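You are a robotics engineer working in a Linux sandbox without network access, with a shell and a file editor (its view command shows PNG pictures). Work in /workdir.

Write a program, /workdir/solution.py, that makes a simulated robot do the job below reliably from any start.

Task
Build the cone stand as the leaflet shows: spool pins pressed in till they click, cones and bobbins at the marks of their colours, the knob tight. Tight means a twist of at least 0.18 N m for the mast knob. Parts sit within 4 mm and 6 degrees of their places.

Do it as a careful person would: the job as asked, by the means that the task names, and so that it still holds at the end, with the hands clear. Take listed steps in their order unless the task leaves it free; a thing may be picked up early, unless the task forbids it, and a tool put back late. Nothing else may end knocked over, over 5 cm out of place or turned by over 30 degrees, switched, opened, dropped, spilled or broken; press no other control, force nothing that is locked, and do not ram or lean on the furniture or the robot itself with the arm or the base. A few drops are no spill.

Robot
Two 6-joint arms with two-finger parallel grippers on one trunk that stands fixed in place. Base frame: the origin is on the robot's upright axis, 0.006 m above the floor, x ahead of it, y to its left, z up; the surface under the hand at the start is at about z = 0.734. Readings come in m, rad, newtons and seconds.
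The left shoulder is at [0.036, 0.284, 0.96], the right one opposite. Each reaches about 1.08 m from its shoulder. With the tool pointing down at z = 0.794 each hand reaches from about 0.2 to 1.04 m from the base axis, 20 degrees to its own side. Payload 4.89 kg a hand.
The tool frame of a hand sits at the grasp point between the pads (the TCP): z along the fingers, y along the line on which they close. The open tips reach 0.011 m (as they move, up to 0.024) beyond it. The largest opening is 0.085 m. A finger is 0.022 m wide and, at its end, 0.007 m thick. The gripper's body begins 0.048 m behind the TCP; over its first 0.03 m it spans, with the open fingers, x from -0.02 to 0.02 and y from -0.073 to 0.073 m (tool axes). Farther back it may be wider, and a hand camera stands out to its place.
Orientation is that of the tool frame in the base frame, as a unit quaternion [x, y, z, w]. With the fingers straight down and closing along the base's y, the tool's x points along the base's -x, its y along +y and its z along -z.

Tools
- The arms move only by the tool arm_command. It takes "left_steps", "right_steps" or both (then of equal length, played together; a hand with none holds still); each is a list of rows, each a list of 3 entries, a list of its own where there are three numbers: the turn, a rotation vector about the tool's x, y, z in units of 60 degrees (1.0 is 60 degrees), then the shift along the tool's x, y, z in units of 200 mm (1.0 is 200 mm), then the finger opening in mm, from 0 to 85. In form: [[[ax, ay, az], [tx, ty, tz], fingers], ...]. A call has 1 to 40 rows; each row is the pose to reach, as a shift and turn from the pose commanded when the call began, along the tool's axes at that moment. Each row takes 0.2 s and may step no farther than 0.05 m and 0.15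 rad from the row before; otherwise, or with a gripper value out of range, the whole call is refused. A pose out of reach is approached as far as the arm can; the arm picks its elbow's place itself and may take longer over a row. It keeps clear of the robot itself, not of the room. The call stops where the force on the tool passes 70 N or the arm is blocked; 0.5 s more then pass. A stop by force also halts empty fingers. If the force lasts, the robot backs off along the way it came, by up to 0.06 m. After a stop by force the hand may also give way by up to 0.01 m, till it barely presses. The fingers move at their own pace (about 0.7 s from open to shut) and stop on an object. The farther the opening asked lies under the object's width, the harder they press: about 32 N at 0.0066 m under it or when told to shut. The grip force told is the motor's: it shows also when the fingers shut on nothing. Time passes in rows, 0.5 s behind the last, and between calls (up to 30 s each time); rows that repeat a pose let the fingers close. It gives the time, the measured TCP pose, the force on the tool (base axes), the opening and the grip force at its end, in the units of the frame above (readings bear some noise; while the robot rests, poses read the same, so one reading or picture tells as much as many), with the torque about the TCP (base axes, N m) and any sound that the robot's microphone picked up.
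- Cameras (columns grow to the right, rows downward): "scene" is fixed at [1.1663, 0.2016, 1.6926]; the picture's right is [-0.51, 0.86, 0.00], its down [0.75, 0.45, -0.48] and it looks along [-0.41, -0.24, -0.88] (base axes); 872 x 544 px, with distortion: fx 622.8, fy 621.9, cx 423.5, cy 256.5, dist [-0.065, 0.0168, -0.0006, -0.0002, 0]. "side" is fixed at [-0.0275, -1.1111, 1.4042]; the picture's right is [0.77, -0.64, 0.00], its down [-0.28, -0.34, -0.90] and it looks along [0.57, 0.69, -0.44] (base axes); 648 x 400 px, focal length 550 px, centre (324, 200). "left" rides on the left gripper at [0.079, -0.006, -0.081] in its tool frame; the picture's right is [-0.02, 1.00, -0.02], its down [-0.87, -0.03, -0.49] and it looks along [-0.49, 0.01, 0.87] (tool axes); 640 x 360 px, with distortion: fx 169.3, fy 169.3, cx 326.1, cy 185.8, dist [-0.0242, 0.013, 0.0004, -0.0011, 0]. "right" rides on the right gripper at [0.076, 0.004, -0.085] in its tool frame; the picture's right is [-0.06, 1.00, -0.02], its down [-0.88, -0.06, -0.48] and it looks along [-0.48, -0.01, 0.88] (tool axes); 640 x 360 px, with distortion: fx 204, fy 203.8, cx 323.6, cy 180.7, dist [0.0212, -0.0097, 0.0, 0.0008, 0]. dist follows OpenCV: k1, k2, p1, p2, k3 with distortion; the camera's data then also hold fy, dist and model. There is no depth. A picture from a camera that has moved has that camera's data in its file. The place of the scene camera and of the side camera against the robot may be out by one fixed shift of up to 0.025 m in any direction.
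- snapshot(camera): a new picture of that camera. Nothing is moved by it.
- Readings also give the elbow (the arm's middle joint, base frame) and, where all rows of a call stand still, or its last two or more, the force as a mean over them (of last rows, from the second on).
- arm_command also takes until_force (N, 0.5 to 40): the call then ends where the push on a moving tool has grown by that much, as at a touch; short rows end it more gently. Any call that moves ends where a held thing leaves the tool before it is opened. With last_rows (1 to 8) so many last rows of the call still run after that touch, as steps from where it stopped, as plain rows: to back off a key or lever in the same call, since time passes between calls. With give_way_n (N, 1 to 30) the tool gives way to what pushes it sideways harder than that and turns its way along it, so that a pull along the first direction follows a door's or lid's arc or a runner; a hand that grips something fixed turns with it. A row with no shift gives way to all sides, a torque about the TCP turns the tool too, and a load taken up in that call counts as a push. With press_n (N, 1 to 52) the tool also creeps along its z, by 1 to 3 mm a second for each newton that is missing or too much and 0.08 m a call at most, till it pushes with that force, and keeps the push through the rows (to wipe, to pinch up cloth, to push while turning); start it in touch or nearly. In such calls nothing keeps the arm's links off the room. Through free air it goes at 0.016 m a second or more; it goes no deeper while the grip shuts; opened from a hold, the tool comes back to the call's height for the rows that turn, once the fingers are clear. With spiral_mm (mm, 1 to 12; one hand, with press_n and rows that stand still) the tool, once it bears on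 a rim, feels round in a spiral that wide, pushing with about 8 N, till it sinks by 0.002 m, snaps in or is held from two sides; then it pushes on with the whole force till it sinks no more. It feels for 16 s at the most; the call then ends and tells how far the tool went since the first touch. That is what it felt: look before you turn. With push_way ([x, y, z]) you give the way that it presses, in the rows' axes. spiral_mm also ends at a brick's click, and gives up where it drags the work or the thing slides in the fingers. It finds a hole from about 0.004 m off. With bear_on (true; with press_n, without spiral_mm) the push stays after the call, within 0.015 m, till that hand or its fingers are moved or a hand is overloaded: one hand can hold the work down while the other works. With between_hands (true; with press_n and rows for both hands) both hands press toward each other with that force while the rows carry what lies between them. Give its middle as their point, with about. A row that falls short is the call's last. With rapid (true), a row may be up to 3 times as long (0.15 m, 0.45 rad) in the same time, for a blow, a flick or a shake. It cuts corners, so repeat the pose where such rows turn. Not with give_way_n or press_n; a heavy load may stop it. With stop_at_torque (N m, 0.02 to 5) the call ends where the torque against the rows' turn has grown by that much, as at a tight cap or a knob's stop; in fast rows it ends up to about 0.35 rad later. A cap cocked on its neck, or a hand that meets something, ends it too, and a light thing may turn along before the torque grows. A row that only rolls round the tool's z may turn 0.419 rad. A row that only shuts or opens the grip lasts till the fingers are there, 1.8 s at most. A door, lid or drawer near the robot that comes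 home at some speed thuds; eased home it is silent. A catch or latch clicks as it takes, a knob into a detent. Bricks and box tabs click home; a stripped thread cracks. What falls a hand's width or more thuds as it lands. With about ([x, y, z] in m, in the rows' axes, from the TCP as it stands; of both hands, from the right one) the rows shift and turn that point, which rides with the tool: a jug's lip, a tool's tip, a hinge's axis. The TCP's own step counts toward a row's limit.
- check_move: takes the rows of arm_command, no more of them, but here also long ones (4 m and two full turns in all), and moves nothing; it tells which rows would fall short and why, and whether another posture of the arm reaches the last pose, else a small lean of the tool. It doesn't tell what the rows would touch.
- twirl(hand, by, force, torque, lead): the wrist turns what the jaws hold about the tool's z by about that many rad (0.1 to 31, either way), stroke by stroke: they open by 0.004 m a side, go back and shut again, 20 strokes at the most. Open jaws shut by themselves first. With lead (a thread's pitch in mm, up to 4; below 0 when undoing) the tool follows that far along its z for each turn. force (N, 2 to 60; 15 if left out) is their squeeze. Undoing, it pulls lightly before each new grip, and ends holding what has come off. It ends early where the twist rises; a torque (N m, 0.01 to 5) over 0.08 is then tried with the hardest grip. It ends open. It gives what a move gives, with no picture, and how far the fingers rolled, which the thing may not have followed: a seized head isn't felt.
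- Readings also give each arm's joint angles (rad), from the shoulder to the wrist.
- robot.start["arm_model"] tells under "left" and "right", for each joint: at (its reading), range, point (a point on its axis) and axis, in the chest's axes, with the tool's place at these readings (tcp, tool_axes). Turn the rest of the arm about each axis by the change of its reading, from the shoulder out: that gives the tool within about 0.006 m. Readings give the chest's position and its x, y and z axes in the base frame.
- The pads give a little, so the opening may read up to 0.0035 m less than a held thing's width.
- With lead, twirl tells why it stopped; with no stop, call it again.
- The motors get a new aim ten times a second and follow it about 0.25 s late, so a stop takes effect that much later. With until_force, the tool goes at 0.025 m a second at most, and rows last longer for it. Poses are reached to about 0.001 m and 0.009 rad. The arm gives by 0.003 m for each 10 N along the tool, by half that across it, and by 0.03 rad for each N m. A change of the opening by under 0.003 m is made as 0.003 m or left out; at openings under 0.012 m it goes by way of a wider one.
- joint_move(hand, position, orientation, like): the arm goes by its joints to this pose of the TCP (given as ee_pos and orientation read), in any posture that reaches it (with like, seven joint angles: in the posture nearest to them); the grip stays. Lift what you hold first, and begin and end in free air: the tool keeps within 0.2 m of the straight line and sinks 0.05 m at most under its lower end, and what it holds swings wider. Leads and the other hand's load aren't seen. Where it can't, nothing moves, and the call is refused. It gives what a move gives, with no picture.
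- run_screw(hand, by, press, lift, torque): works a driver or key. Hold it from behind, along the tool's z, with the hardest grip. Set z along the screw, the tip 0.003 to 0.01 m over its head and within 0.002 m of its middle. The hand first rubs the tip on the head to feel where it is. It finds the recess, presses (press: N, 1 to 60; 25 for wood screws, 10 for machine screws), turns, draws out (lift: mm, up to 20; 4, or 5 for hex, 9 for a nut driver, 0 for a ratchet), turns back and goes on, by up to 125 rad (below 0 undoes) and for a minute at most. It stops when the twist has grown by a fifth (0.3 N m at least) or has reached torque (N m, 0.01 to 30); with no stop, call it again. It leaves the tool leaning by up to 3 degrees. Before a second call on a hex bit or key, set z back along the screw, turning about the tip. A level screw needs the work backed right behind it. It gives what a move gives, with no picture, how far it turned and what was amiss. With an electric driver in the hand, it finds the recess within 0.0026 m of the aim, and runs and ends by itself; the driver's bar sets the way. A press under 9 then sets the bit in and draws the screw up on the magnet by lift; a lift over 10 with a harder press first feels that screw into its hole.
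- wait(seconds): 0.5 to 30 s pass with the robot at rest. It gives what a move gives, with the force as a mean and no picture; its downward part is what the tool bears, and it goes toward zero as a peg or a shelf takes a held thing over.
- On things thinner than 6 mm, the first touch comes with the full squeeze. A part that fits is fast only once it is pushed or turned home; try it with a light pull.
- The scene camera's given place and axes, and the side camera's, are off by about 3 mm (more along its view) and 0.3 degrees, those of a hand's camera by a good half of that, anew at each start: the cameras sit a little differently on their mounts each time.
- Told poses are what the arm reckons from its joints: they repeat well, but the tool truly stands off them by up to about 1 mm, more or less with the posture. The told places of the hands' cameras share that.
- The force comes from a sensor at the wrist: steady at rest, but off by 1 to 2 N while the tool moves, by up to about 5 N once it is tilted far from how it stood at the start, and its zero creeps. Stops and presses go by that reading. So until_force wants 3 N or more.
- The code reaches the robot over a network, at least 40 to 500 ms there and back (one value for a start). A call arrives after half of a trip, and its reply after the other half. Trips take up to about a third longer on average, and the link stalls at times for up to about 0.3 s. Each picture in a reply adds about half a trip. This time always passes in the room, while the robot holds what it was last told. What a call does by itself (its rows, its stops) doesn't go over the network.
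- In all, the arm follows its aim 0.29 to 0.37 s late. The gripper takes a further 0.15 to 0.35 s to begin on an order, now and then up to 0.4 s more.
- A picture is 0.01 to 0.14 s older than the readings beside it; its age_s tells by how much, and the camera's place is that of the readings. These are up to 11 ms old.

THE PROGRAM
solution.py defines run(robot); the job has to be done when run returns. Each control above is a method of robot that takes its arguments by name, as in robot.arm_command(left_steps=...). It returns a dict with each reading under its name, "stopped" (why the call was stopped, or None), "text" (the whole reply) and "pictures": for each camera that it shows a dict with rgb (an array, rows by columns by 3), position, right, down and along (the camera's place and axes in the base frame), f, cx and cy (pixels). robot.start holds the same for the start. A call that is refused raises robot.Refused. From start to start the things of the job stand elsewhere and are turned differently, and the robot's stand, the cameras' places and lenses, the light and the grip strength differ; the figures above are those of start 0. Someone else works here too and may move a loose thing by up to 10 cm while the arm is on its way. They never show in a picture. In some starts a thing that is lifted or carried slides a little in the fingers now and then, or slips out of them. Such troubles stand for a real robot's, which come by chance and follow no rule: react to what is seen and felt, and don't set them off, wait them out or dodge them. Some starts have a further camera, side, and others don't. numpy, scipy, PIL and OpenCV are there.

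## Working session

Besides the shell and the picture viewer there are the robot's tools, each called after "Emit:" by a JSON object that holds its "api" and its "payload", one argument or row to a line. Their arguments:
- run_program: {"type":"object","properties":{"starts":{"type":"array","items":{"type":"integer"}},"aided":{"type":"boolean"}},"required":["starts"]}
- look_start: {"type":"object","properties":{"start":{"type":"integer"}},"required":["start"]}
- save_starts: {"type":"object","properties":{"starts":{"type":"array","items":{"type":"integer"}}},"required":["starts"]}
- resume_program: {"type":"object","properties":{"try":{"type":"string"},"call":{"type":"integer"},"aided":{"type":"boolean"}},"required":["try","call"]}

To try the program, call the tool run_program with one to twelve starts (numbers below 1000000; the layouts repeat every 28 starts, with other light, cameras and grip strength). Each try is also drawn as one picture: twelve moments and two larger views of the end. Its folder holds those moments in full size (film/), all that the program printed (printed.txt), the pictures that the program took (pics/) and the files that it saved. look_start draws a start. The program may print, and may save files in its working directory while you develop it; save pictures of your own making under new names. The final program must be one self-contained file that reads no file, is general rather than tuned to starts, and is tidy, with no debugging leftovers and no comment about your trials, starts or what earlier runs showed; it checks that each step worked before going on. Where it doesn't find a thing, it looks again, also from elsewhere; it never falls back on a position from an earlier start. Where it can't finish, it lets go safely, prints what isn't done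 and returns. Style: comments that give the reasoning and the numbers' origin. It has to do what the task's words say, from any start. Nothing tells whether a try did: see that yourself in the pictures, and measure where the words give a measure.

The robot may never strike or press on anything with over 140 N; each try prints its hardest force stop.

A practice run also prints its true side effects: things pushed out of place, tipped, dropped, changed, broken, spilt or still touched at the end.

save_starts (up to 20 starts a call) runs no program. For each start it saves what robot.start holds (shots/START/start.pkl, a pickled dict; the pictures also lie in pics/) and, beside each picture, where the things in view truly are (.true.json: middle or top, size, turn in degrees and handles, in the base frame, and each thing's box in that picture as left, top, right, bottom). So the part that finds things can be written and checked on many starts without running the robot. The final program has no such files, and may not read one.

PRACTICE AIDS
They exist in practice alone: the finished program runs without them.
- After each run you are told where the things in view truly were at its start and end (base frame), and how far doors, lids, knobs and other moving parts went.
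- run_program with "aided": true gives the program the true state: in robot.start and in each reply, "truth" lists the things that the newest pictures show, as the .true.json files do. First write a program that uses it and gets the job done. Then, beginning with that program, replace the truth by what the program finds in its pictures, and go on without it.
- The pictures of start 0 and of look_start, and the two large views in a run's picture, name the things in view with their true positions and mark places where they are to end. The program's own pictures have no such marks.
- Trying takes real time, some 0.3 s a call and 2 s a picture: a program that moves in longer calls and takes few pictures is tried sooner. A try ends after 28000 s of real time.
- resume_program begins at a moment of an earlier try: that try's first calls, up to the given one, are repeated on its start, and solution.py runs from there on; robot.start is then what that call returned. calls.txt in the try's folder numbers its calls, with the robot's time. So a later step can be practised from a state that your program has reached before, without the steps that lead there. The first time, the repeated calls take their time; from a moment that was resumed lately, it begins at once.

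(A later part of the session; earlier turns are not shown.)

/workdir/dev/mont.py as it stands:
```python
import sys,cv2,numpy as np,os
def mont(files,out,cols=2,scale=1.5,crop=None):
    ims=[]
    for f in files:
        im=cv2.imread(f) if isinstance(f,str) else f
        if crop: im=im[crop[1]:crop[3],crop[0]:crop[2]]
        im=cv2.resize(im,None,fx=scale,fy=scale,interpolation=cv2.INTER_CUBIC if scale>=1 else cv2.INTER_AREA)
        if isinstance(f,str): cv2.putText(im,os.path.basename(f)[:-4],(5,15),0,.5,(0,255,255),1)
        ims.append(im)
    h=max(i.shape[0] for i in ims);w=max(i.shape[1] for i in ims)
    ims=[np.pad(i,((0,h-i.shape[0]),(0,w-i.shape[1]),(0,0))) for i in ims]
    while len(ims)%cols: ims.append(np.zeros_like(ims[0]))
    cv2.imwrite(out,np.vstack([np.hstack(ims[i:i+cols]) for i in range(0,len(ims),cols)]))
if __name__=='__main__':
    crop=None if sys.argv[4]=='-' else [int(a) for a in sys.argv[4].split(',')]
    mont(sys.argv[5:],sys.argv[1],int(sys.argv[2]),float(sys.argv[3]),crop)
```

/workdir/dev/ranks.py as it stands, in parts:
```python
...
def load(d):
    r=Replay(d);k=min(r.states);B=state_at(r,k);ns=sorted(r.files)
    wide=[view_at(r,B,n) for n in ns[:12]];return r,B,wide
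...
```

```bash
cd /workdir && cat dev/src/c_vision.py
```

```text
# ---------------------------------------------------------------- pictures

# Hues in degrees, measured against the table's colour, which takes out each camera's cast.
HUES = {"red": 2, "orange": 31, "wood": 29, "yellow": 51, "green": 118, "teal": -172, "blue": -143,
        "purple": -84, "pink": -38}


def packed(image):
    """An image in whole hundredths, which halves the room that some thirty views take."""
    return np.round(100 * image).astype(np.int16)


def sample(image, pixels, how=cv2.INTER_LINEAR):
    """A packed image's values at a two-dimensional array of pixels; 0 outside."""
    return cv2.remap(image, pixels.astype(np.float32), None, how) / np.float32(100)


class View:
    """One picture, with its camera's frame, its arm's side and tool frame, and the hand's solids."""

    def __init__(self, picture, camera, side=None, hand=(), tool=None):
        self.rgb = np.asarray(picture["rgb"], np.uint8)
        self.focal = np.array([picture["f"], picture.get("fy", picture["f"])])
        # The told centre counts from the picture's corner, OpenCV from the first pixel's middle.
        self.centre = np.array([picture["cx"], picture["cy"]]) - 0.5
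        self.lens = np.array(picture.get("dist", np.zeros(5)), float)
        self.size = np.array(self.rgb.shape[1::-1])
        self.camera, self.side, self.hand, self.tool = camera, side, list(hand), tool

    @property
    def eye(self):
        return self.camera[:3, 3]

    def without_hand(self):
        """The same view with nothing taken to be hidden by the fingers."""
        view = copy.copy(self)
        view.hand = []
        return view

    def project(self, points):
        local = (points - self.eye) @ self.camera[:3, :3]
        depth = np.maximum(local[..., 2], 1e-3)
        x, y = local[..., 0] / depth, local[..., 1] / depth
        k1, k2, p1, p2, k3 = self.lens
        # Beyond the picture's corners the lens polynomial would fold points back in.
        r2 = np.minimum(x * x + y * y, self.widest)
        x, y = np.clip(x, -9, 9), np.clip(y, -9, 9)
        swell = 1 + r2 * (k1 + r2 * (k2 + r2 * k3))
        return np.stack([x * swell + 2 * p1 * x * y + p2 * (r2 + 2 * x * x),
                         y * swell + 2 * p2 * x * y + p1 * (r2 + 2 * y * y)], -1) * self.focal + self.centre

    @cached_property
    def widest(self):
        """The squared slope of a ray up to which the lens model still spreads rays outward."""
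        k1, k2, _, _, k3 = self.lens
        r2 = np.linspace(0, 9, 91)
        return r2[np.cumprod(1 + r2 * (3 * k1 + r2 * (5 * k2 + r2 * 7 * k3)) > 0.2).sum() - 1]

    def inside(self, pixels, border=4):
        return ((pixels > border) & (pixels < self.size - 1 - border)).all(-1)

    def sees(self, points, blockers=()):
        seen = self.inside(self.project(points))
        seen[seen] = ~hidden(points[seen], self.eye, [*self.hand, *blockers], 1.0)
        return seen

    @cached_property
    def smooth(self):
        return packed(cv2.GaussianBlur(self.rgb.astype(np.float32), (0, 0), 0.7))

    @cached_property
    def grain(self):
        """Each pixel's edge direction as (cos, sin) of twice its angle, fading to 0 in the noise.

        A faint edge counts as much as a strong one, so light and colour cast do not matter.
        """
        tone = np.sqrt(self.smooth / np.float32(100) + 4)
        dx, dy = cv2.Scharr(tone, -1, 1, 0) / 32, cv2.Scharr(tone, -1, 0, 1) / 32
        power = (dx * dx + dy * dy).sum(-1)
        field = np.dstack([(dx * dx - dy * dy).sum(-1), (2 * dx * dy).sum(-1)])
        # An edge's blurred flanks are held down against its crest.
        crest = cv2.dilate(power, np.ones((3, 3), np.uint8))
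        return packed(field / (0.7 * power + 0.3 * crest + 3 * np.median(power) + 1e-3)[..., None])

    def grain_in_space(self):
        """Per pixel the six terms of the quadratic form that rates a 3-D tangent against its edge."""
        pixels = np.dstack(np.meshgrid(*map(np.arange, self.size)))
        rays = np.dstack([(pixels - self.centre) / self.focal, np.ones(pixels.shape[:2])])
        rays = unit(rays).astype(np.float32)
        angle = np.arctan2(self.grain[..., 1], self.grain[..., 0]) / 2
        across = unit(np.cross(rays, np.dstack([-np.sin(angle), np.cos(angle), 0 * angle])))
        axes = self.camera[:3, :3].T.astype(np.float32)
        form = squares(np.cross(rays, across) @ axes) - squares(across @ axes)
        return form * norm(self.grain / np.float32(100), axis=-1, keepdims=True)

    @cached_property
    def tint(self):
        """Per pixel: how light it is against its surroundings (-1 to 1), and its colour as a 2-D vector."""
        light = np.log(self.smooth / np.float32(100) + 12)
        red, green, blue = np.moveaxis(light - np.median(light[::4, ::4][self.clear_of_hand[::4, ::4] > 0], 0), -1, 0)
        around = cv2.resize(ndimage.median_filter(light[4::8, 4::8].mean(-1), 9), tuple(self.size))
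        return packed(np.dstack([np.tanh(2 * (light.mean(-1) - around)), red - (green + blue) / 2, 0.866 * (green - blue)]))

    @cached_property
    def clear_of_hand(self):
        mask = np.ones(self.rgb.shape[:2], np.uint8)
        for solid in self.hand:
            ahead = solid.corners[(solid.corners - self.eye) @ self.camera[:3, 2] > 10]
            if len(ahead) > 2:
                cv2.fillConvexPoly(mask, cv2.convexHull(self.project(ahead).astype(np.int32)), 0)
        return cv2.erode(mask, np.ones((9, 9), np.uint8))


def painted(tint, colour):
    """How well tints show a colour, 0 to 1.

    Hues scatter by some 10 degrees and greys stay under a length of 0.12. Pink fades to a pale lilac in bright light.
    """
    scatter, faint = (28, 0.14) if colour == "pink" else (17, 0.2)
    chroma = tint[..., 1] + 1j * tint[..., 2]
    miss = wrap(np.angle(chroma) - HUES.get(colour, 0) * DEG)
    return abs(chroma) ** 2 / (abs(chroma) ** 2 + faint ** 2) * np.exp(-0.5 * (miss / (scatter * DEG)) ** 2)


def likeness(shape, pose, colour, views, blockers=()):
    """How well the pictures show the shape's light, dark and coloured spots: 0 by chance, 1 at best.

    Light and dark tell nothing on a shaded side. Without a spot to go by, the value neither passes nor fails the shape.
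    """
    points = apply(pose, shape.spots[:, :3])
    shown, counts = np.zeros((len(points), 2)), np.zeros(len(points))
    for view in views:
        seen = view.sees(points, blockers) & ((shape.spots[:, 3] == 0) | (abs(pose[2, 2]) > 0.3))
        if len(shape.lines):
            seen &= ~hidden(shape.spots[:, :3], apply(inv(pose), view.eye), shape.solids, -0.3)
        if seen.any():
            tint = sample(view.tint, view.project(points[None, seen]))[0]
            shown[seen] += np.c_[tint[:, 0], painted(tint, colour)]
            counts += seen
    return (shown * shape.spots[:, 3:]).sum() / (counts @ abs(shape.spots[:, 3:]).sum(1)) if counts.any() else 0.25


def squares(vectors):
    """Six terms whose dot product for two vectors is the square of theirs."""
    x, y, z = np.moveaxis(vectors, -1, 0)
    return np.stack([x * x, y * y, z * z, 2 ** 0.5 * x * y, 2 ** 0.5 * x * z, 2 ** 0.5 * y * z], -1)


class Trace:
    """A shape's visible edge points in one view, and how they move with the unknowns of a fit."""

    def __init__(self, shape, place, values, view, blockers):
        self.view, self.place, self.values = view, place, values
        pose = place(values, view)
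        edges = shape.edges(apply(inv(pose), view.eye))
        self.edges = edges[view.sees(apply(pose, edges[:, :3]), blockers)]
        self.points = apply(pose, self.edges[:, :3])
        self.share = len(self.edges) / max(len(edges), 1)
        self.pixels = view.project(self.points)
        tangents = unit(view.project(self.points + 0.1 * self.edges[:, 3:] @ pose[:3, :3].T) - self.pixels)
        self.normals = tangents[:, ::-1] * (1, -1)

    @cached_property
    def by_shift(self):
        """Pixels per mm of shift, as (point, 2, 3)."""
        return np.stack([self.view.project(self.points + 0.1 * axis) - self.pixels for axis in np.eye(3)], -1) / 0.1

    @cached_property
    def by_value(self):
        """Pixels per unit of each unknown, as (point, 2, unknown)."""
        shifts = [apply(self.place(self.values + 1e-4 * step, self.view), self.edges[:, :3]) - self.points
                  for step in np.eye(len(self.values))]
        return self.by_shift @ np.stack(shifts, -1) / 1e-4

    def agreement(self, trials=None):
        """For each trial set of values and each point: 1 on an edge of the right direction, 0 on none."""
        pixels = self.pixels[None]
        if trials is not None:
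            pixels = pixels + np.tensordot(trials - self.values, self.by_value, (1, 2))
        x, y = self.normals.T
        grain = sample(self.view.grain, pixels)
        return grain[..., 0] * (x * x - y * y) + grain[..., 1] * 2 * x * y

    def misses(self, values, reach):
        """How many pixels along its normal each point lies from the likeliest edge, and that edge's weight."""
        steps = np.arange(-reach - 1, reach + 1.1, 0.5)
        pixels = self.pixels + self.by_value @ (values - self.values)
        profile = sample(self.view.smooth, pixels[:, None] + steps[:, None] * self.normals[:, None], cv2.INTER_CUBIC)
        slope = norm(profile[:, 2:] - profile[:, :-2], axis=2)
        before, here, after, steps = slope[:, :-2], slope[:, 1:-1], slope[:, 2:], steps[2:-2]
        appeal = (here >= before) * (here > after) * np.sqrt(here) * np.exp(-(steps / reach) ** 2)
        best = np.arange(len(pixels)), appeal.argmax(1)
        vertex = (before[best] - after[best]) / np.minimum(before[best] - 2 * here[best] + after[best], -1e-6)
        # Slopes under about 3 grey levels a pixel are mostly grain.
        weight = (appeal[best] > 0) * here[best] ** 2 / (here[best] ** 2 + 9)
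        return steps[best[1]] + np.clip(vertex, -1, 1) / 4, weight


Match = namedtuple("Match", "values score share")


def fit(shape, place, spread, views, blockers=(), roam=1.0, play=0.3, rounds=1):
    """Lays a shape's edges on the pictures' edges.

    place(values, view) is the shape's frame for the unknown values, which are expected within
    spread of 0; roam times that range is combed first. Each view may be off by play mm.
    The match's score runs from 0 (chance) to 1; its share adds up how much of the shape each view shows.
    """
    spread = np.array(spread, float)
    values = np.zeros(len(spread))

    def trace_all():
        traces = [Trace(shape, place, values, view, blockers) for view in views
                  if view.inside(view.project(apply(place(values, view), shape.lines[:, :3]))).any()]
        return [trace for trace in traces if len(trace.edges) >= 8]

    traces = trace_all()
    if traces and roam:
        dice = np.random.default_rng(0)
        best = values[None]
        for width in (1.0, 0.4, 0.15):
            trials = best[dice.integers(len(best), size=250)] + dice.normal(size=(250, len(spread))) * spread * roam * width
            trials = np.vstack([best, trials])
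            merit = np.hstack([trace.agreement(trials) for trace in traces]).mean(1)
            best = trials[np.argsort(0.004 * ((trials / spread) ** 2).sum(1) - merit)[:6]]
        values = best[0]
        traces = trace_all()
    for reaches in [(5, 4, 3)] * (rounds - 1) + [(3, 2.5, 2), (2, 1.5, 1.5)]:
        for reach in reaches:
            system, pull = np.diag(spread ** -2), -values / spread ** 2
            for trace in traces:
                miss, weight = trace.misses(values, reach)
                weight = weight / (1 + (3 * miss / reach) ** 2)
                slopes = np.einsum("ni,nik->nk", trace.normals, np.dstack([trace.by_value, trace.by_shift]))
                full, drive = (slopes.T * weight) @ slopes, (slopes.T * weight) @ miss
                # The view's own shift is solved for and dropped (Schur complement).
                taken = full[:-3, -3:] @ inv(full[-3:, -3:] + np.eye(3) / play ** 2)
                system = system + full[:-3, :-3] - taken @ full[-3:, :-3]
                pull = pull + drive[:-3] - taken @ drive[-3:]
            values = values + np.linalg.solve(system, pull)
        traces = trace_all()
    if not traces:
        return Match(values, 0.0, 0.0)
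    return Match(values, np.hstack([trace.agreement() for trace in traces]).mean(), sum(t.share for t in traces))


def nudged(pose, values):
    """A frame shifted along the base's axes and turned about them: values are x, y, z, yaw, roll, pitch."""
    x, y, z, yaw, roll, pitch = np.r_[values, np.zeros(6 - len(values))]
    result = frame(turn=(roll, pitch, yaw)) @ pose
    result[:3, 3] = pose[:3, 3] + (x, y, z)
    return result


class Sweep:
    """Looks for shapes all over an area of the table, in many views at once.

    The views' edges are cast onto level planes and averaged there, so that only what truly lies at
    a plane's height stays sharp. A shape's edges are then correlated with the planes that they lie in.
    """

    CELL = 2.0
    LAYER = 4.0

    def __init__(self, views):
        self.sources, self.earlier = [], None
        for view in views:
            terms = np.dstack([packed(view.grain_in_space()), view.tint, packed(view.clear_of_hand)])
            self.sources.append((view, [part * view.clear_of_hand[..., None] for part in np.split(terms, (3, 6), 2)]))

    def since(self, views):
        """The same sweep without the edges that these earlier views show as well."""
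        sweep = copy.copy(self)
        sweep.earlier = Sweep(views) if views else None
        return sweep

    def plane(self, grid, z, colour, coarse):
        """A level plane's six edge terms, its tone and how well it shows the colour."""
        points = np.dstack([grid, np.full(grid.shape[:2], z)])
        total = 0
        for view, images in self.sources:
            pixels = cv2.resize(view.project(points).astype(np.float32), None, fx=2, fy=2)
            total = total + cv2.merge([cv2.remap(image, pixels, None, cv2.INTER_NEAREST) for image in images])
        total = cv2.resize(total, None, fx=1 / coarse, fy=1 / coarse) / np.float32(100)
        mean = total[..., :9] / (total[..., 9:] + 0.5)
        mean[..., 7] = painted(mean[..., 6:], colour)
        terms = np.moveaxis(mean[..., :8], -1, 0)
        if self.earlier:
            terms[:6] -= self.earlier.plane(grid, z, colour, coarse)[:6]
        return terms

    def candidates(self, area, shape, colour, rest, yaws, count):
        """The likeliest frames in an area (low and high corner) for a shape that lies as the frame rest does."""
        counts = [fft.next_fast_len(int(span / self.CELL / 2) + 1) for span in area[1] - area[0]]
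        # Projecting every second cell is enough; the pixels in between are interpolated.
        grid = area[0] + self.CELL * (2 * np.dstack(np.meshgrid(*map(np.arange, counts), indexing="ij")) + 0.5)
        eye = apply(inv(rest), rest[:3, 3] + (-50, -50, 1000))
        lines = shape.edges(eye)
        spots = shape.spots[~hidden(shape.spots[:, :3], eye, shape.solids if len(lines) else [], -0.3)]
        points = apply(rest, np.vstack([lines[:, :3], spots[:, :3]]))
        turns = np.array([frame(turn=yaw * UP)[:3, :3].T for yaw in yaws])
        terms = np.zeros((len(yaws), len(points), 8))
        terms[:, :len(lines), :6] = squares(lines[:, 3:] @ rest[:3, :3].T @ turns) / max(len(lines), 1)
        terms[:, len(lines):, 6:] = 0.5 * spots[:, 3:] / (abs(spots[:, 3:]).sum() + 1e-9)
        coarse = 1 if len(yaws) <= 12 else 2
        cell, size = self.CELL * coarse, tuple(2 * np.array(counts) // coarse)
        cells = np.round(-(points @ turns)[..., :2] / cell).astype(int) % size
        layers = np.round(points[:, 2] / self.LAYER)
        spectra = [0] * len(yaws)
        for layer in np.unique(layers):
            rows = layers == layer
            plane = self.plane(grid, points[rows, 2].mean(), colour, coarse)
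            for term in np.flatnonzero(abs(terms[:, rows]).max((0, 1)) > 1e-4):
                seen = fft.rfft2(plane[term])
                for index in range(len(yaws)):
                    kernel = np.zeros(size, np.float32)
                    np.add.at(kernel, tuple(cells[index, rows].T), terms[index, rows, term])
                    spectra[index] = spectra[index] + fft.rfft2(kernel) * seen
        merits = np.array([fft.irfft2(spectra.pop(0), size) for _ in yaws])
        peaks = np.argwhere(merits == ndimage.maximum_filter(merits, (len(yaws) // 3 + 1, 5, 5), mode="wrap"))
        peaks = peaks[np.argsort(-merits[tuple(peaks.T)])[:count]]
        first = area[0] + (cell - self.CELL) / 2
        return [frame((*(first + cell * peak[1:]), 0), yaws[peak[0]] * UP) @ rest for peak in peaks]
```

```bash
cd /workdir && md5sum solution.py && cat dev/src/f_plan.py
```

```text
dcb7bd66b41b03019846f0dc7fd1a41d  solution.py
# ---------------------------------------------------------------- grips and paths

BLOCKED = 100.0


class Relief:
    """Height maps of all that stands on the table, widened by several margins.

    Hands come and go straight up and down, so whatever is above the map is clear all the way.
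    """

    CELL = 2
    LOW, SIZE = np.array([100, -1100]), (700, 1100)

    def __init__(self, scene, meant=()):
        """The things that are meant to be close to the hand count only with the tightest margin."""
        self.table, self.failures, self.unsafe = scene.table, scene.failures, scene.unsafe
        standing = [thing for thing in scene.things if thing.local is not None]
        others = self.tops([thing for thing in standing if thing not in meant])
        others[:, self.cells(np.array([0, scene.fence]))[1]:] = 2000
        self.bare = np.maximum(others, self.tops([thing for thing in standing if thing in meant]))
        self.maps = [self.widened(self.bare, 4), self.widened(others, 10), self.widened(others, 20)]
        coarse = self.bare.reshape(self.SIZE[0] // 5, 5, -1, 5).max((1, 3))
        self.arm_maps = [self.domed(coarse, Limb.GIRTH + margin) for margin in (8, 30)]

    def tops(self, things):
        heights = np.full(self.SIZE, self.table, np.float32)
        for solid in [solid for thing in things for solid in thing.room(self.table)]:
            low, high = (np.clip(self.cells(extreme), 0, self.SIZE)
                         for extreme in (solid.corners.min(0), solid.corners.max(0) + self.CELL))
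            window = np.s_[low[0]:high[0], low[1]:high[1]]
            places = self.LOW + self.CELL * np.moveaxis(np.mgrid[window], 0, -1)
            slope = solid.planes[:, 2] + 1e-9
            crossing = -(places @ solid.planes[:, :2].T + solid.planes[:, 3]) / slope
            top, bottom = crossing[..., slope > 0].min(-1), crossing[..., slope < 0].max(-1)
            heights[window] = np.maximum(heights[window], np.where(top >= bottom, top, 0))
        return heights

    def widened(self, heights, margin):
        size = 2 * margin // self.CELL + 1
        return cv2.dilate(heights, cv2.getStructuringElement(cv2.MORPH_ELLIPSE, (size, size)))

    def domed(self, heights, radius):
        """How low the middle of a ball may come."""
        steps = 5 * self.CELL * np.arange(-9, 10)
        room = radius ** 2 - steps[:, None] ** 2 - steps ** 2
        return ndimage.grey_dilation(heights, footprint=room > 0, structure=np.sqrt(np.maximum(room, 0)))

    def cells(self, points):
        return ((points[..., :2] - self.LOW) / self.CELL + 0.5).astype(int)

    def room(self, points, maps):
        """For each map and each row of points, by how much the lowest point clears the map."""
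        i, j = np.moveaxis(self.cells(points) // (self.SIZE[0] // len(maps[0])), -1, 0)
        index = np.ravel_multi_index((i, j), maps[0].shape, mode="clip")
        return np.array([(points[..., 2] - heights.ravel()[index]).min(-1) for heights in maps]).T

    def arm_cost(self, arm, poses):
        return (self.room(arm.bones(poses), self.arm_maps) < 0) @ (BLOCKED, 0.6)

    def grip_cost(self, arm, poses, grip):
        """The pads may come within a millimetre of what is under them, and at a pinch brush past what is beside them.

        The rest of the hand wants more room.
        """
        pads, rest = (carried(poses, points) for points in arm.hand_points(grip.opening, round(grip.width)))
        close = self.room(rest, self.maps) < (3, 9, 18)
        blocked = close[:, 0] | (self.room(pads, [self.bare])[:, 0] < 0.8)
        close |= self.room(pads, self.maps) < (0.8, -8, -16)
        change = poses[:, None] - self.failures[:, :5]
        repeats = ((norm(change[..., :3], axis=2) < 25) & (abs(wrap(change[..., 3], np.pi)) < 0.5)).sum(1)
        return BLOCKED * blocked + close @ (8, 1.2, 0.3) + self.arm_cost(arm, poses) + 1.5 * repeats

    def travel_cost(self, arm, poses):
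        opening = round(arm.width if arm.held else arm.opening)
        load = [apply(arm.held.local, arm.held.shape.surface)] if arm.held else []
        points = carried(poses, np.vstack([*arm.hand_points(opening, opening), *load]))
        lowest = points[..., 2].min(1)
        # A co-worker may have put a cone in the way of a hand that has not looked yet, so it had better pass higher.
        low = 0.1 * (lowest < self.table + 125) * (not load) + (lowest < self.unsafe)
        return (self.room(points, self.maps) < (3, 10, 20)) @ (BLOCKED, 4, 1) + self.arm_cost(arm, poses) + low


def route(relief, arm, goal):
    """The poses that take a hand up, across and down to a goal, at the lowest height that is well clear."""
    start, options = arm.pose, []
    for height in np.arange(max(start[2], goal[2]), max(start[2], goal[2], 1150) + 1, 30):
        corners = [start, raised(start, height - start[2]), raised(goal, height - goal[2]), goal]
        legs = [arm.drawn_in(straight(a, b, 30 if index != 1 else 12)) for index, (a, b) in enumerate(zip(corners, corners[1:]))]
        costs = [relief.travel_cost(arm, leg) for leg in legs]
        # Straight above its ends the way is as clear as they are.
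        for cost, leg, end in zip(costs[::2], legs[::2], (start, goal)):
            cost[norm(leg[:, :2] - end[:2], axis=1) < 1] = 0
        # Near full reach the way up bends inward; as the only way out, it is still never ruled out.
        costs[0] = [min(costs[0].sum(), BLOCKED / 2)]
        options.append((np.concatenate(costs).sum() + height / 300, corners))
        if np.concatenate(costs).sum() == 0:
            break
    cost, corners = min(options, key=lambda option: option[0])
    if cost > BLOCKED:
        raise Setback(f"there is no clear way for the {arm.side} hand")
    if arm.held:
        # A part is carried low as far as the way is clear, since from higher up it would bounce and roll away.
        way, rise = straight(start, raised(goal, start[2] - goal[2]), 12), corners[1][2] - start[2]
        costs = sum(relief.travel_cost(arm, arm.drawn_in(raised(way, by))) for by in np.arange(0, rise + 1, 30))
        for climb in way[np.cumsum(costs) == 0][-2:-1]:
            corners[1:2] = climb, raised(climb, rise)
    poses = []
    for a, b in zip(corners, corners[1:]):
        if abs(b - a).max() > 0.01:
            # The arm follows 0.3 s late; a pause at each corner keeps it from cutting across.
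            poses += [*straight(a, b, 34), b]
    return arm.drawn_in(np.array(poses or [goal]))


Grip = namedtuple("Grip", "frame width opening cost")
# For each kind: the heights of the pads' lowest corner on the part, the best first; the largest
# lean in degrees; and where along or round the part the pads may sit, as (x, y, turn in degrees).
GRIP_CHOICES = {
    "bobbin": ((2,), 36, [(x, 0, 0) for x in (0, -5, 5)]),
    "knob": ((2,), 36, [(x, 0, 0) for x in (0, -5, 5)]),
    "pin": ((45, 35, 54), 60, [(0, 0, 0)]),
    "holder": ((9, 13, 19), 48, [(0, 0, 0)]),
    "cone": ((62, 70, 52), 48, [(0, 0, 0)]),
    "mast": ((125, 105, 140), 60, [(0, 0, 0), (0, 0, 90)]),
    "bar": ((2, 4.5), 42, [(x, 0, 0) for x in (0, -60, 60, -100, 100)]),
    "foot": ((20,), 36, [(*SOCKET, 0), (*SOCKET, 90)]),
}
# Where the pads' middle may sit on a lying part, as (x, z, cost); the costly sites serve to get it out into the open.
# On a wheel the tips have to reach past its middle, or they squeeze it out.
LYING_SITES = {
    "bobbin": [(0, 10, 0)],
    "knob": [(0, 12, 0)],
    "pin": [(0, 50, 0), (0, 60, 0), (0, 69, 0)],
    "holder": [(0, 24, 0), (0, 28, 0), (0, 34, 0)],
    "cone": [(0, 67, 0), (0, 77, 0), (0, 85, 0), (0, 35, 3)],
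    "mast": [(0, 120, 0), (0, 140, 0), (0, 155, 0), (0, 80, 3), (0, 30, 5)],
    "bar": [(0, 6, 0), (-60, 6, 5), (60, 6, 5)],
}
# A part that lies crosswise at the end of the arms' reach is taken at a slant, which lets the hand lean outward.
# The pads then either hold it so, or turn it square for the next try. As (z, slant in degrees); the jaws'
# opening allows no more slant on a cone. These grips cost more than any other that is not blocked.
SLANTED_SITES = {"pin": [(37, 45)], "holder": [(28, 45)], "cone": [(40, 20), (80, 30)], "mast": [(90, 45)]}
LAST_RESORT = 40
# The part's axis crosses the pads this far behind their tips.
PAD_DEPTH = 10
# A hand waits this far above a part or a seat's mouth while it looks.
HOVER = 24


def pad_drop(lean):
    """How far the pads' lowest corner is below the point at which they hold a part; they are 22 mm wide."""
    return 11 * abs(np.sin(lean)) + PAD_DEPTH * np.cos(lean)


def pad_middle(width):
    return (tip_length(width) - PAD_DEPTH) * UP


def lying_sites(kind):
    """Where and which way round the pads may sit on a lying part, as (x, z, turn in degrees, cost)."""
    # A wheel on its rim can also be got out of a corner by its two faces.
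    for (along, level, toll), turn in itertools.product(LYING_SITES[kind], (0, 180, 90) if kind in WHEELS else (0, 180)):
        yield along, level, turn, toll
    for (level, slant), turn, side in itertools.product(SLANTED_SITES.get(kind, []), (0, 180), (-1, 1)):
        yield 0, level, turn + side * slant, LAST_RESORT


@lru_cache(maxsize=None)
def grips_of(kind, scale, fallen=False):
    """The ways to hold a part, each with the tool's frame in the part's."""
    heights, largest, sites = GRIP_CHOICES[kind]
    shape, holds, grips = shapes_of(kind, scale)[0], [], []
    for (rank, height), lean, (x, y, turn) in itertools.product(enumerate(heights), range(-largest, largest + 1, 6), sites):
        # Upright and central grips are the surest. A lean that lowers the camera also spoils its view.
        holds.append((tool_frame(np.array([x * scale, y * scale, height * scale + pad_drop(lean * DEG), turn * DEG, lean * DEG])),
                      3 * (lean / largest) ** 2 + max(lean, 0) / 100 + 0.15 * rank + abs(x) / 10))
    # A lying part is taken with a lean one way and stood up with a lean the other way. The pads go as low
    # as they can, or a little less where the part is seen too deep in what it lies on.
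    ways = itertools.product(FALLEN[kind], range(-72, 49, 8), lying_sites(kind)) if fallen else []
    for angles, lean, (along, level, turn, toll) in ways:
        rest = resting(shape, 0, *angles)
        x, y, z = apply(rest, (along * scale, 0, level * scale)) * ((0, 0, 1) if turn == 90 else 1)
        for rank, height in enumerate(sorted({max(z, gap + pad_drop(lean * DEG)) for gap in (1.1, 2.6)})):
            hold = inv(rest) @ tool_frame(np.array([x, y, height, turn * DEG, lean * DEG]))
            holds.append((hold, toll + 2 * rank + (lean / 60) ** 2 + min((tool_pose(hold)[4] / (60 * DEG)) ** 2, 2)))
    for hold, cost in holds:
        x, y, z = apply(inv(hold), shape.surface).T
        beyond = np.max([abs(x) - 11, z - PAD_DEPTH, PAD_DEPTH - 37 - z], 0)
        least, width, most = (2 * abs(y[beyond < margin]).max(initial=3.9 * scale) for margin in (-2, 0, 2))
        # Pads that only graze a wider part, such as a holder's flange, give no sure grip. The jaws open to 85 mm.
        if (most - least < 5 or cost >= LAST_RESORT) and width < 76:
            grips.append(Grip(hold @ frame(-pad_middle(width)), width, min(2 * round(width / 2) + 14, 85), cost))
    return grips


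def symmetries(shape, kind):
    """The turns of a part that change nothing; bobbins, knob and pins are also the same at both ends."""
    spins = [frame(turn=spin * DEG * UP) for spin in range(0, 360, PERIODS.get(kind, 15))]
    flip = frame(shape.height * UP, (0, np.pi, 0))
    return np.array(spins + [flip @ spin for spin in spins if kind in (*WHEELS, "pin")])


def tips_level(pose, grip):
    """The height of the pads' lowest corner."""
    return apply(tool_frame(pose), pad_middle(grip.width))[2] - pad_drop(pose[4])


def headroom(shape, place, pose, grip):
    """The rise that takes the finger tips from a grip to HOVER above the part's top."""
    return apply(place, shape.corners)[:, 2].max() - tips_level(pose, grip) + HOVER


def stations(relief, arm, part, grips, place, depth=0.0):
    """For each grip, the cost and the hand's pose of the best way to hold a part at a place and rise above it."""
    places = place @ symmetries(part.shape, part.kind)
    costs, best = np.full(len(grips), 2 * BLOCKED), np.zeros((len(grips), 5))
    for index, grip in enumerate(grips):
        frames = places @ grip.frame
        # The fingers point downward and close along a level line; they square a part that is askew by up to 20 degrees.
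        askew = np.where(frames[:, 2, 2] < -0.2, abs(frames[:, 2, 1]), 1)
        poses = arm.unwound(tool_pose(frames[askew < np.clip(askew.min() + 0.02, 0.2, 0.35)], pad_middle(grip.width)))
        if len(poses):
            if part.kind in WHEELS and upright(place):
                # The tips reach up to 5 mm under a wheel that was taken off its rim, so it is let go that much higher.
                poses = raised(poses, max(place[2, 3] + 1.5 - tips_level(poses[0], grip), 0))
            rise = max(headroom(part.shape, place, poses[0], grip), depth + HOVER)
            poses = poses[arm.reaches(poses) & arm.reaches(raised(poses, rise))]
        if len(poses):
            spare, roll, _ = arm.posture(raised(poses, rise))
            cost = relief.grip_cost(arm, poses, grip) + np.maximum(30 - spare, 0) / 40 + 0.05 * abs(roll)
            costs[index], best[index] = cost.min(), poses[cost.argmin()]
    return costs, best


def knob_stroke(relief, arms, grips, place):
    """The arm, grip and poses of the best stroke that turns the knob clockwise, seen from above.

    Where the knob is too far for an upright hand, the hand leans and swings round the knob's axis.
    """
    step, options = 7 * DEG, []
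    spins = np.array([frame(turn=spin * UP) for spin in np.arange(0, 2 * np.pi, step)])
    for arm, grip in itertools.product(arms, grips):
        poses = arm.unwound(tool_pose(place @ spins @ grip.frame))
        poses = poses[np.argsort(-poses[:, 3])]
        good = arm.reaches(raised(poses, 10), 15) & (relief.grip_cost(arm, poses, grip) < 1)
        for span, in ndimage.find_objects(ndimage.label(good)[0]):
            # Each stroke that a revolution takes counts as much as a lean of 20 degrees.
            options.append((2 * np.pi / (np.ptp(poses[span, 3]) + 1e-3) + grip.cost, arm, grip, poses[span]))
    if not options or min(option[0] for option in options) > 15:
        raise Setback("no hand can turn the knob")
    return min(options, key=lambda option: option[0])[1:]


def thumb_pose(relief, arms, point):
    """The arm and pose, as upright as its reach allows, that put the shut fingers' tips on a point."""
    poses = np.array([(*point, yaw * DEG, lean * DEG) for yaw in range(0, 360, 15) for lean in range(-40, 41, 4)])
    poses[:, :3] -= tip_length(0) * tool_axes(poses)[..., 2]
    options = []
    for arm in arms:
        own = arm.unwound(poses)
        # The room is checked 12 mm higher, where a leaning tip's low corner clears what it is to press.
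        costs = relief.grip_cost(arm, raised(own, 12), Grip(None, 0, 0, 0)) + BLOCKED * ~arm.reaches(raised(own, HOVER))
        costs += 10 * abs(own[:, 4]) + 0.05 * abs(own[:, 3] - arm.pose[3]) + norm(point - arm.pose[:3]) / 1000
        options.append((costs.min(), arm, own[costs.argmin()]))
    if min(option[0] for option in options) > BLOCKED:
        raise Setback("no hand can press the pin from above")
    return min(options, key=lambda option: option[0])[1:]


def clear_above(relief, arm, pose):
    """The lowest pose over this one, or else further from the wall, that is clear and within reach."""
    poses = [shifted(pose, (0, -aside, rise)) for aside in range(0, 400, 80) for rise in range(0, 240, 20)]
    poses = arm.unwound(arm.drawn_in(np.array(poses)))
    return poses[np.argmin(np.floor(relief.travel_cost(arm, poses)) + 2 * BLOCKED * ~arm.reaches(poses, 0))]


def vantage(relief, arm, target, yaw, lean, distance):
    """A clear pose from which the camera looks at a target past the finger tips."""
    pose = np.r_[target, yaw, lean]
    sight = np.array([-np.sin(16 * DEG), 0, np.cos(16 * DEG)])
    pose[:3] -= tool_axes(pose) @ (arm.mount[:3, 3] + distance * sight)
    return clear_above(relief, arm, pose)
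```

```bash
cd /workdir && ls /tmp/drops.pkl && python - <<'E'
import pickle
C=pickle.load(open('/tmp/drops.pkl','rb'))
for i,c in enumerate(C): print(i,c['kind'],c['truth'] and c['truth']['tilt'],len(c['close']),len(c['extra']),end=' | ')
E
grep -n "holder" dev/src/b_shapes.py; cat dev/x_slant.py; cat dev/c254.py; cat dev/wrap.py; nproc; free -g
```

```text
/tmp/drops.pkl
0 bobbin 180 3 0 | 1 pin 0 3 12 | 2 pin 0 3 12 | 3 pin None 3 12 | 4 cone None 3 0 | 5 cone 0 3 0 | 6 holder 0 3 0 | 7 mast 0 3 12 | 8 bar 90 3 12 | 9 knob None 3 0 | 10 bobbin None 3 0 | 11 bobbin 0 3 0 | 12 pin None 3 12 | 13 knob None 3 0 | 14 holder 26 3 0 | 15 holder 112 3 0 | 16 mast 90 3 12 | 17 bobbin 90 3 0 | 18 pin 90 3 12 | 19 pin None 3 12 | 20 mast 0 3 12 | 21 bobbin 0 3 0 | 22 pin None 3 12 | 23 knob None 3 0 | 24 holder 0 3 0 | 25 holder 5 3 0 | 26 mast 95 3 12 | 27 bobbin 180 3 0 | 28 bobbin 0 3 0 | 29 pin 106 3 12 | 30 pin 0 3 12 | 31 pin None 3 12 | 32 knob None 3 0 | 33 holder 0 3 0 | 34 holder 112 3 0 | 35 cone 0 3 0 | 36 cone 94 3 0 | 37 mast 0 3 12 | 38 bar 0 3 12 | 39 pin 0 3 12 | 40 pin 90 3 12 | 41 pin 177 3 0 | 42 holder 0 3 0 | 43 cone 94 3 0 | 44 cone 94 3 0 | 45 mast 0 3 12 | 46 pin 69 3 12 | 47 holder 22 3 0 | 48 mast 90 3 12 | 49 bobbin 0 3 0 | 50 pin 105 3 12 | 51 pin 103 3 12 | 52 pin None 3 12 | 53 bar 175 3 12 | 54 holder 0 3 0 | 55 holder 0 3 0 | 56 mast 90 3 12 | 57 bobbin 90 3 0 | 58 pin 1 3 12 | 59 holder 31 3 0 | 60 holder 5 3 0 | 61 pin 179 3 0 | 62 bar 104 3 12 | 63 knob None 3 0 | 64 bobbin 0 3 0 | 65 pin 90 3 12 | 66 pin 90 3 12 | 67 pin 90 3 12 | 68 cone 94 3 0 | 69 bar 173 3 12 | 70 knob None 3 0 | 168:def holder_shape(scale):
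169:    holder = Shape(scale).drum((26, 0), (26, 4)).drum((17.5, 4), (14.8, 32)).drum((14.8, 32), (12, 35))
171:        holder.ring(4.4, z).mark(circle(9, z), tone=1).mark(circle(1.5, z, count=6), tone=-1)
172:    return holder.ring(26, 4).ring(17.5, 4).ring(12.5, 35).ring(25.3, 0)
226:    makers = {"foot": foot_shape, "bar": bar_shape, "pin": pin_shape, "holder": holder_shape, "cone": cone_shape,

# lays one part of each kind down, then allows only slanted grips for its first pickup
open('/workdir/dev/resume.pkl', 'rb').close()
_STAGE = {}; _ONLY = [None]; _choose1 = Planner.choose; _pickups1 = Planner.pickups
def _pk(s, part, grips):
    r = _pickups1(s, part, grips)
    return [(c + 200 * np.array([g.cost < LAST_RESORT for g in grips]), p) for c, p in r] if part is _ONLY[0] else r
Planner.pickups = _pk
def _ch(s, seats):
    kind = seats[0].kind; stage = _STAGE.get(kind)
    if kind in SLANTED_SITES and stage is None:
        grips = [g for g in grips_of(kind, s.scene.scale, True) if g.cost < LAST_RESORT]
        part = min([p for p in s.scene.loose() if p.kind == kind], key=lambda p: p.middle[0]); pk = s.pickups(part, grips)
        spots = s.free_spots(part, np.array([s.ground[0, 0] + 80, 0]), False, True)
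        m = min([s.best_move(part, grips, pk, s.deliveries(part, grips, x), x) for x in spots], key=lambda m: m.cost, default=None)
        _STAGE[kind] = 0
        if m and m.cost < BLOCKED: _STAGE[kind] = part; _log('LAY'); _mv(m); return m
    elif stage and not upright(stage.frame):
        _ONLY[0] = stage; _log('SLANT')
        try: return _choose1(s, seats)
        finally: _ONLY[0] = None; _STAGE[kind] = 0
    return _choose1(s, seats)
Planner.choose = _ch
def _short(b):
    b.keep_at(b.survey, 3)
    for kind in ('pin', 'holder', 'cone', 'mast'):
        if kind == 'cone': b.keep_at(b.draw_foot_near, 3)
        seats = b.seats_for(kind); b.scene.seats += seats
        b.keep_at(b.advance, 12 + 3 * len(seats))
Builder.build = _short
import warnings;warnings.simplefilter('ignore')
exec(open('/workdir/dev/lib.py').read())
def case254():
    r=PicBot('036_start254');B=r.builder();S=B.scene
    seat_all(B,['bobbin','pin','holder','cone'])
    seat=[s for s in S.seats if s.colour=='green'][0];t=seat.part;seat.lose('x');t.airborne=True
    f='/workdir/runs/036_start254/cone.pkl'
    if not os.path.exists(f):
        S.find_lost(r.views(B,988,1011),S.earlier_views,True);pickle.dump(t.frame,open(f,'wb'))
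    t.attach(None,pickle.load(open(f,'rb')));t.lost=False
    return B,S,t,seat
if __name__=='__main__':
    B,S,t,seat=case254()
    print(S.scale,S.table,t.middle,t.frame[:3,2],S.all('leaflet')[0].frame[:3,3],heading(S.all('leaflet')[0].frame)/DEG)
    grips=grips_of('cone',S.scale,True);R=Relief(S,[t]);places=t.frame@symmetries(t.shape,'cone')
    for arm in B.arms:
      for g in grips:
        fr=places@g.frame;askew=np.where(fr[:,2,2]<-.2,abs(fr[:,2,1]),1)
        P=arm.unwound(tool_pose(fr[askew<np.clip(askew.min()+.02,.2,.35)],pad_middle(g.width)))
        for p in P[:1]:
            rise=headroom(t.shape,t.frame,p,g);p=p[None];sp=arm.posture(p)[0][0]
            if sp>-25: print(arm.side,p[0,:3].round(),(p[0,3:]/DEG).round(),'spare %.0f %.0f'%(sp,arm.posture(raised(p,rise))[0][0]),arm.reaches(p),R.grip_cost(arm,p,g),R.arm_cost(arm,p),'%.1f'%g.cost)


# ======== development wrapper (not part of the final program)
import pickle, time, os, traceback, resource
np.set_printoptions(precision=2, suppress=True, linewidth=200)
_LOG = None; _N = [0]; _REC = []; _T = [0.0]; _TRUTH = [[]]
def _log(*a):
    if _LOG: print('[%d %.0fs]' % (_N[0], _T[0]), *a, file=_LOG, flush=True)
class _Robot:
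    def __init__(s, r): s.r = r; s.start = r.start; s.Refused = r.Refused
    def __getattr__(s, name):
        def call(**kw):
            _N[0] += 1; o = getattr(s.r, name)(**kw); _T[0] = o.get('time_s', _T[0]); _TRUTH[0] = o.get('truth') or _TRUTH[0]
            _REC.append((_N[0], name, kw, {**o, 'pictures': {c: {k: v for k, v in p.items() if k != 'rgb'} for c, p in o['pictures'].items()}}))
            opt = {k: v for k, v in kw.items() if 'steps' not in k}
            if name != 'snapshot' and (opt or o['stopped'] or o.get('heard')):
                sd = 'left' if 'left_steps' in kw else 'right'
                _log('  cmd', opt, (o['stopped'] or '-')[-110:][:45], o.get('heard') or '', 'z', o[sd + '_ee_pos'][2], 'F', o[sd + '_force'], 'Tz', o[sd + '_torque'][2], 'w', o[sd + '_gripper_width'])
            return o
        return call
_NAMES = dict(foot='foot', bar='bar', pin='pin', holder='holder', cone='thread cone', mast='mast', bobbin='bobbin', knob='knob')
def _terr(t, pose=None):
    m = apply(t.frame if pose is None else pose, t.shape.height / 2 * UP)
    d = [(m - 1e3 * np.array(u['centre']), u['tilt']) for u in _TRUTH[0] if _NAMES.get(t.kind, '?') in u['name']]
    if not d: return ''
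    e, tl = min(d, key=lambda e: norm(e[0])); return 'ERR %s tilt %s' % (e.round(1), tl)
def _hook(cls, name, after=None, before=None):
    f = getattr(cls, name)
    def g(*a, **k):
        c = before(*a, **k) if before else None
        r = f(*a, **k)
        if after: after(r, c, *a, **k)
        return r
    setattr(cls, name, staticmethod(g) if isinstance(vars(cls).get(name), staticmethod) else g)
_fit = fit; _FITS = []
def fit(*a, **k):
    m = _fit(*a, **k); _FITS.append(m); del _FITS[:-6]; return m
_SEEN = []
def _ms(m): return '%s s%.2f sh%.2f' % (m.values, m.score, m.share)
_hook(Scene, 'sight', lambda r, c, s, t, *a, **k: _SEEN.append((t, r, None if t.local is None else r.frame[:3, 3] - t.frame[:3, 3])))
def _clear(*a, **k): _SEEN.clear()
_hook(Scene, 'refresh', lambda r, c, s, v: _log('  refresh', *['%s %d/%d/%.1f' % (t.kind[:3], 100 * x.merit, 100 * x.share, norm(d)) for t, x, d in _SEEN if x.share > .2], 'foot', _terr(s.foot), *['MISSED %s' % t for t in s.things if t.lost and t.local is not None]), _clear)
_audit = Scene.audit
def _a(s, v):
    _clear()
    try: _audit(s, v)
    finally: _log('AUDIT', *['%s %d/%.1f' % (t.kind[:3], 100 * x.merit, x.share) for t, x, d in _SEEN])
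Scene.audit = _a
def _all(r, c, s, *a, **k): _log('things', *['%s %s;' % (t, 'LOST' if t.lost else _terr(t)[4:] or t.frame[:3, 3].round()) for t in s.things if c is None or t in c], 'cpu %.0f' % time.process_time())
_hook(Scene, 'find_lost', _all, lambda s, *a, **k: [t for t in s.things if t.lost])
def _cal(r, c, s, arms, v):
    _log('CAL table %.1f scale %.4f' % (s.table, s.scale), *[(a.camera_error[:3, 3], 1e3 * Rotation.from_matrix(a.camera_error[:3, :3]).as_rotvec(), a.pad_error[:3, 3]) for a in arms]); _all(r, None, s)
_hook(Scene, 'calibrate', _cal)
def _state(b):
    T = b.scene.things; ix = lambda t: T.index(t) if t in T else None
    return dict(scene={k: v for k, v in vars(b.scene).items() if k not in ('things', 'foot', 'seats', 'earlier_views', 'unconfirmed')},
        b={k: v for k, v in vars(b).items() if k not in ('arms', 'scene', 'planner', 'move')}, ground=b.planner.ground,
        things=[{**vars(t), 'parent': ix(t.parent), 'shape': shapes_of(t.kind, b.scene.scale).index(t.shape)} for t in T],
        seats=[{**vars(s), 'base': ix(s.base), 'part': ix(s.part)} for s in b.scene.seats],
        arms=[dict(pad_error=a.pad_error, camera_error=a.camera_error, opening=a.opening, reading={**a.reading, 'pictures': {}}) for a in b.arms])
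def _restore(b, d):
    vars(b.scene).update(d['scene']); b.scene.failures = np.pad(b.scene.failures, ((0, 0), (0, 6 - b.scene.failures.shape[1]))); vars(b).update(d['b']); T = b.scene.things = [Thing.__new__(Thing) for _ in d['things']]; b.scene.foot = T[0]; g = lambda i: None if i is None else T[i]
    for t, e in zip(T, d['things']): vars(t).update({'alarms': 0, 'airborne': False, **e}, parent=g(e['parent']), shape=shapes_of(e['kind'], b.scene.scale)[e['shape']])
    b.scene.seats = [Seat.__new__(Seat) for _ in d['seats']]
    for s, e in zip(b.scene.seats, d['seats']): vars(s).update(e, base=g(e['base']), part=g(e['part']))
    for a, e in zip(b.arms, d['arms']): vars(a).update(e)
    b.planner = Planner.__new__(Planner); vars(b.planner).update(scene=b.scene, arms=b.arms, ground=d.get('ground'))
_STATES = {}
_B = [None]
_hook(Builder, '__init__', lambda r, c, b, *a: _B.__setitem__(0, b))
def _keep(*a, **k):
    if not any(arm.held for arm in _B[0].arms): _STATES[_N[0]] = copy.deepcopy(_state(_B[0]))
def _mv(m, *a):
    if m: _log('MOVE %s %s cost %.1f yaw %.0f lean %.0f grip %s -> %s %s cpu %.0f' % (m.arm.side, m.part, m.cost, m.pose[3] / DEG, m.pose[4] / DEG, m.grip.frame[:3, 3].round(), m.seat.base, m.seat.frame()[:3, 3].round(), time.process_time()))
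_hook(Planner, 'choose', _mv, _keep)
_hook(Planner, 'foot_move', _mv, _keep)
_hook(Builder, 'tighten', lambda r, *a: _log('TIGHT', r), _keep)
_hook(Builder, 'pick', lambda r, c, b, m: _log('  picked w %.1f of %.1f merit %.2f' % (m.arm.width, m.grip.width, _SEEN[-1][1].merit), _terr(m.part, _SEEN[-1][1].frame)))
_hook(Builder, 'check_grip', lambda r, c, b, a, v: _log('  grip', *map(_ms, _FITS[-2:]), _terr(a.held)))
_hook(Builder, 'thread_in', lambda r, c, a, s, aim: _log('  THREAD %s calls %d gap %.1f' % (s.kind, _N[0] - c, a.pose[2] - aim(0)[2])), lambda *a: _N[0])
_hook(Builder, 'sound_pin', lambda r, c, a, rim: _log('  SOUND', (a.held.local - c)[:3, 3]), lambda a, rim: a.held.local.copy())
_hook(Builder, 'press_pin', lambda r, c, b, s: _log('  THUMB ok'), lambda b, s: _log('  THUMB', _terr(s.part)))
_TW = []
_hook(Twister, 'gauge', lambda r, c, t: _log('GAUGE', t.arm.side, t.stroke[0], t.stroke[-1], t.idle(np.linspace(t.first, t.last, 6))))
_hook(Twister, 'twist', lambda r, c, t: _TW.append(('o' if t.arm.opening else '') + '%d' % round(100 * r)))
_hook(Twister, 'turn', lambda r, c, t: _TW.append('(%.1f)|' % (t.first - t.arm.pose[3])))
_hook(Twister, 'run_down', lambda r, c, t: (_log('TWISTS', *_TW), _TW.clear()))
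_hook(Builder, 'confirm', lambda r, c, b, s, v: _log('  confirm', s.part, *['m%.2f sh%.2f %s t%.1f' % (x.merit, x.share, d, tilt(x.frame) / DEG) for t, x, d in _SEEN], _terr(s.part)), _clear)
_init = Setback.__init__
Setback.__init__ = lambda s, *a: (_init(s, *a), _log('SETBACK', *a))[0]
_build0 = Builder.build
def _bt(b):
    try: _build0(b)
    except Setback: raise
    except Exception: _log(traceback.format_exc()); raise
Builder.build = _bt
_run = run
def run(robot):
    global _LOG
    _LOG = open('log.txt', 'w'); t0 = time.time(); _log(os.getcwd(), os.cpu_count(), os.path.exists('/workdir/dev'))
    try: _run(_Robot(robot))
    except Exception: print(traceback.format_exc()[-900:]); _log(traceback.format_exc())
    finally:
        _log('END cpu %.0f real %.0f rss %d' % (time.process_time(), time.time() - t0, resource.getrusage(0).ru_maxrss / 1e3))
        pickle.dump(dict(start=robot.start, rec=_REC, states=_STATES), open('rec.pkl', 'wb'))
2
               total        used        free      shared  buff/cache   available
Mem:               3           0           3           0           0           3
Swap:              0           0           0
```

```bash
cd /workdir && head -30 dev/lib.py && (time timeout 560 python dev/fallen.py holder 2>&1 | tee /tmp/hold_before.txt)
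```

```text
import sys,glob,pickle,time
sys.path.insert(0,'/workdir/dev')
for _f in sorted(glob.glob('/workdir/dev/src/*.py')): exec(compile(open(_f).read(),_f,'exec'))
from mont import mont
np.set_printoptions(precision=2,suppress=True,linewidth=170)
def rawview(p,side=None):
    C=np.eye(4);C[:3,:3]=Rotation.from_matrix(np.array([p['right'],p['down'],p['along']]).T).as_matrix();C[:3,3]=np.array(p['position'])*1e3
    return View(p,C,side)
def overlay(v,items,size=None,gamma=.7,pad=12,blockers=()):
    U=[Trace(sh,lambda x,vv:T,np.zeros(1),v,blockers).pixels for sh,T in items]
    im=(255*(v.rgb[:,:,::-1]/255)**gamma).astype(np.uint8);A=np.vstack(U) if U else np.zeros((0,2))
    if size and len(A): lo=A.min(0)-pad;hi=A.max(0)+pad;k=min(np.array(size)/(hi-lo));lo=(lo+hi)/2-np.array(size)/2/k
    else: lo=np.zeros(2);k=size[0]/v.size[0] if size else 1;size=size or tuple(v.size)
    im=cv2.warpAffine(im,np.array([[k,0,-k*lo[0]],[0,k,-k*lo[1]]]),tuple(int(a) for a in size),flags=cv2.INTER_CUBIC)
    for u in (A-lo)*k:
        x,y=int(round(u[0])),int(round(u[1]))
        if k>1.5: cv2.circle(im,(x,y),1,(0,255,255),-1)
        elif 0<=x<size[0] and 0<=y<size[1]: im[y,x]=(0,0,255)
    return im
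def old(s,tags=('survey',)):
    P=pickle.load(open(f'/workdir/runs/006_start{s}/pics.pkl','rb'));V=[];T=[]
    for tag,cam,p,o,tr in P:
        if tag in tags and cam!='scene':
            V.append(View(p,told_camera(p),cam,[x.moved(told_tool(o,cam)) for x in finger_solids(o[cam+'_gripper_width']*1e3)]))
        if tag=='survey':
            for t in tr:
                if not any(u['name']==t['name'] and norm(np.array(u['centre'])-t['centre'])<.003 for u in T): T.append(t)
    return V,T
NAMES=dict(foot='foot',bar='bar',pin='pin',holder='holder',cone='thread cone',mast='mast',bobbin='bobbin')
def terr(t,T):
6 holder t0 W0 : 0.94-0.00 e0.4 t0 | 0.48-0.00 e12.6 t137 | cpu 21
14 holder t26 W0 : 1.01-0.00 e0.6 t26 |  | cpu 11
15 holder t112 W0 : 0.89-0.00 e0.6 t112 | 0.49-0.00 e147.4 t180 | cpu 17
24 holder t0 W0 : 0.89-0.00 e1.0 t0 | 0.56-0.00 e12.6 t135 | cpu 23
25 holder t5 W0 : 0.77-0.00 e2.8 t0 | 0.46-0.00 e11.7 t135 | cpu 15
33 holder t0 W0 : 1.02-0.00 e0.6 t0 | 0.52-0.00 e131.5 t9 | cpu 21
34 holder t112 W0 LOST: 0.46-0.00 e8.8 t22 | 0.43-0.00 e100.7 t158 | cpu 20
42 holder t0 W0 : 0.92-0.00 e0.6 t0 | 0.54-0.00 e12.9 t136 | cpu 25
47 holder t22 W0 : 0.94-0.00 e0.6 t22 | 0.58-0.00 e20.2 t159 | cpu 20
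54 holder t0 W0 : 0.88-0.00 e1.1 t0 | 0.50-0.00 e17.6 t139 | cpu 17
55 holder t0 W0 : 0.91-0.00 e0.7 t0 | 0.56-0.00 e12.8 t136 | cpu 19
59 holder t31 W0 : 0.91-0.00 e0.6 t32 | 0.45-0.00 e8.2 t86 | cpu 12
60 holder t5 W0 : 0.94-0.00 e1.2 t6 | 0.93-0.00 e42.9 t0 | cpu 15
real	2m7.523s
user	3m59.458s
sys	0m1.973s
```

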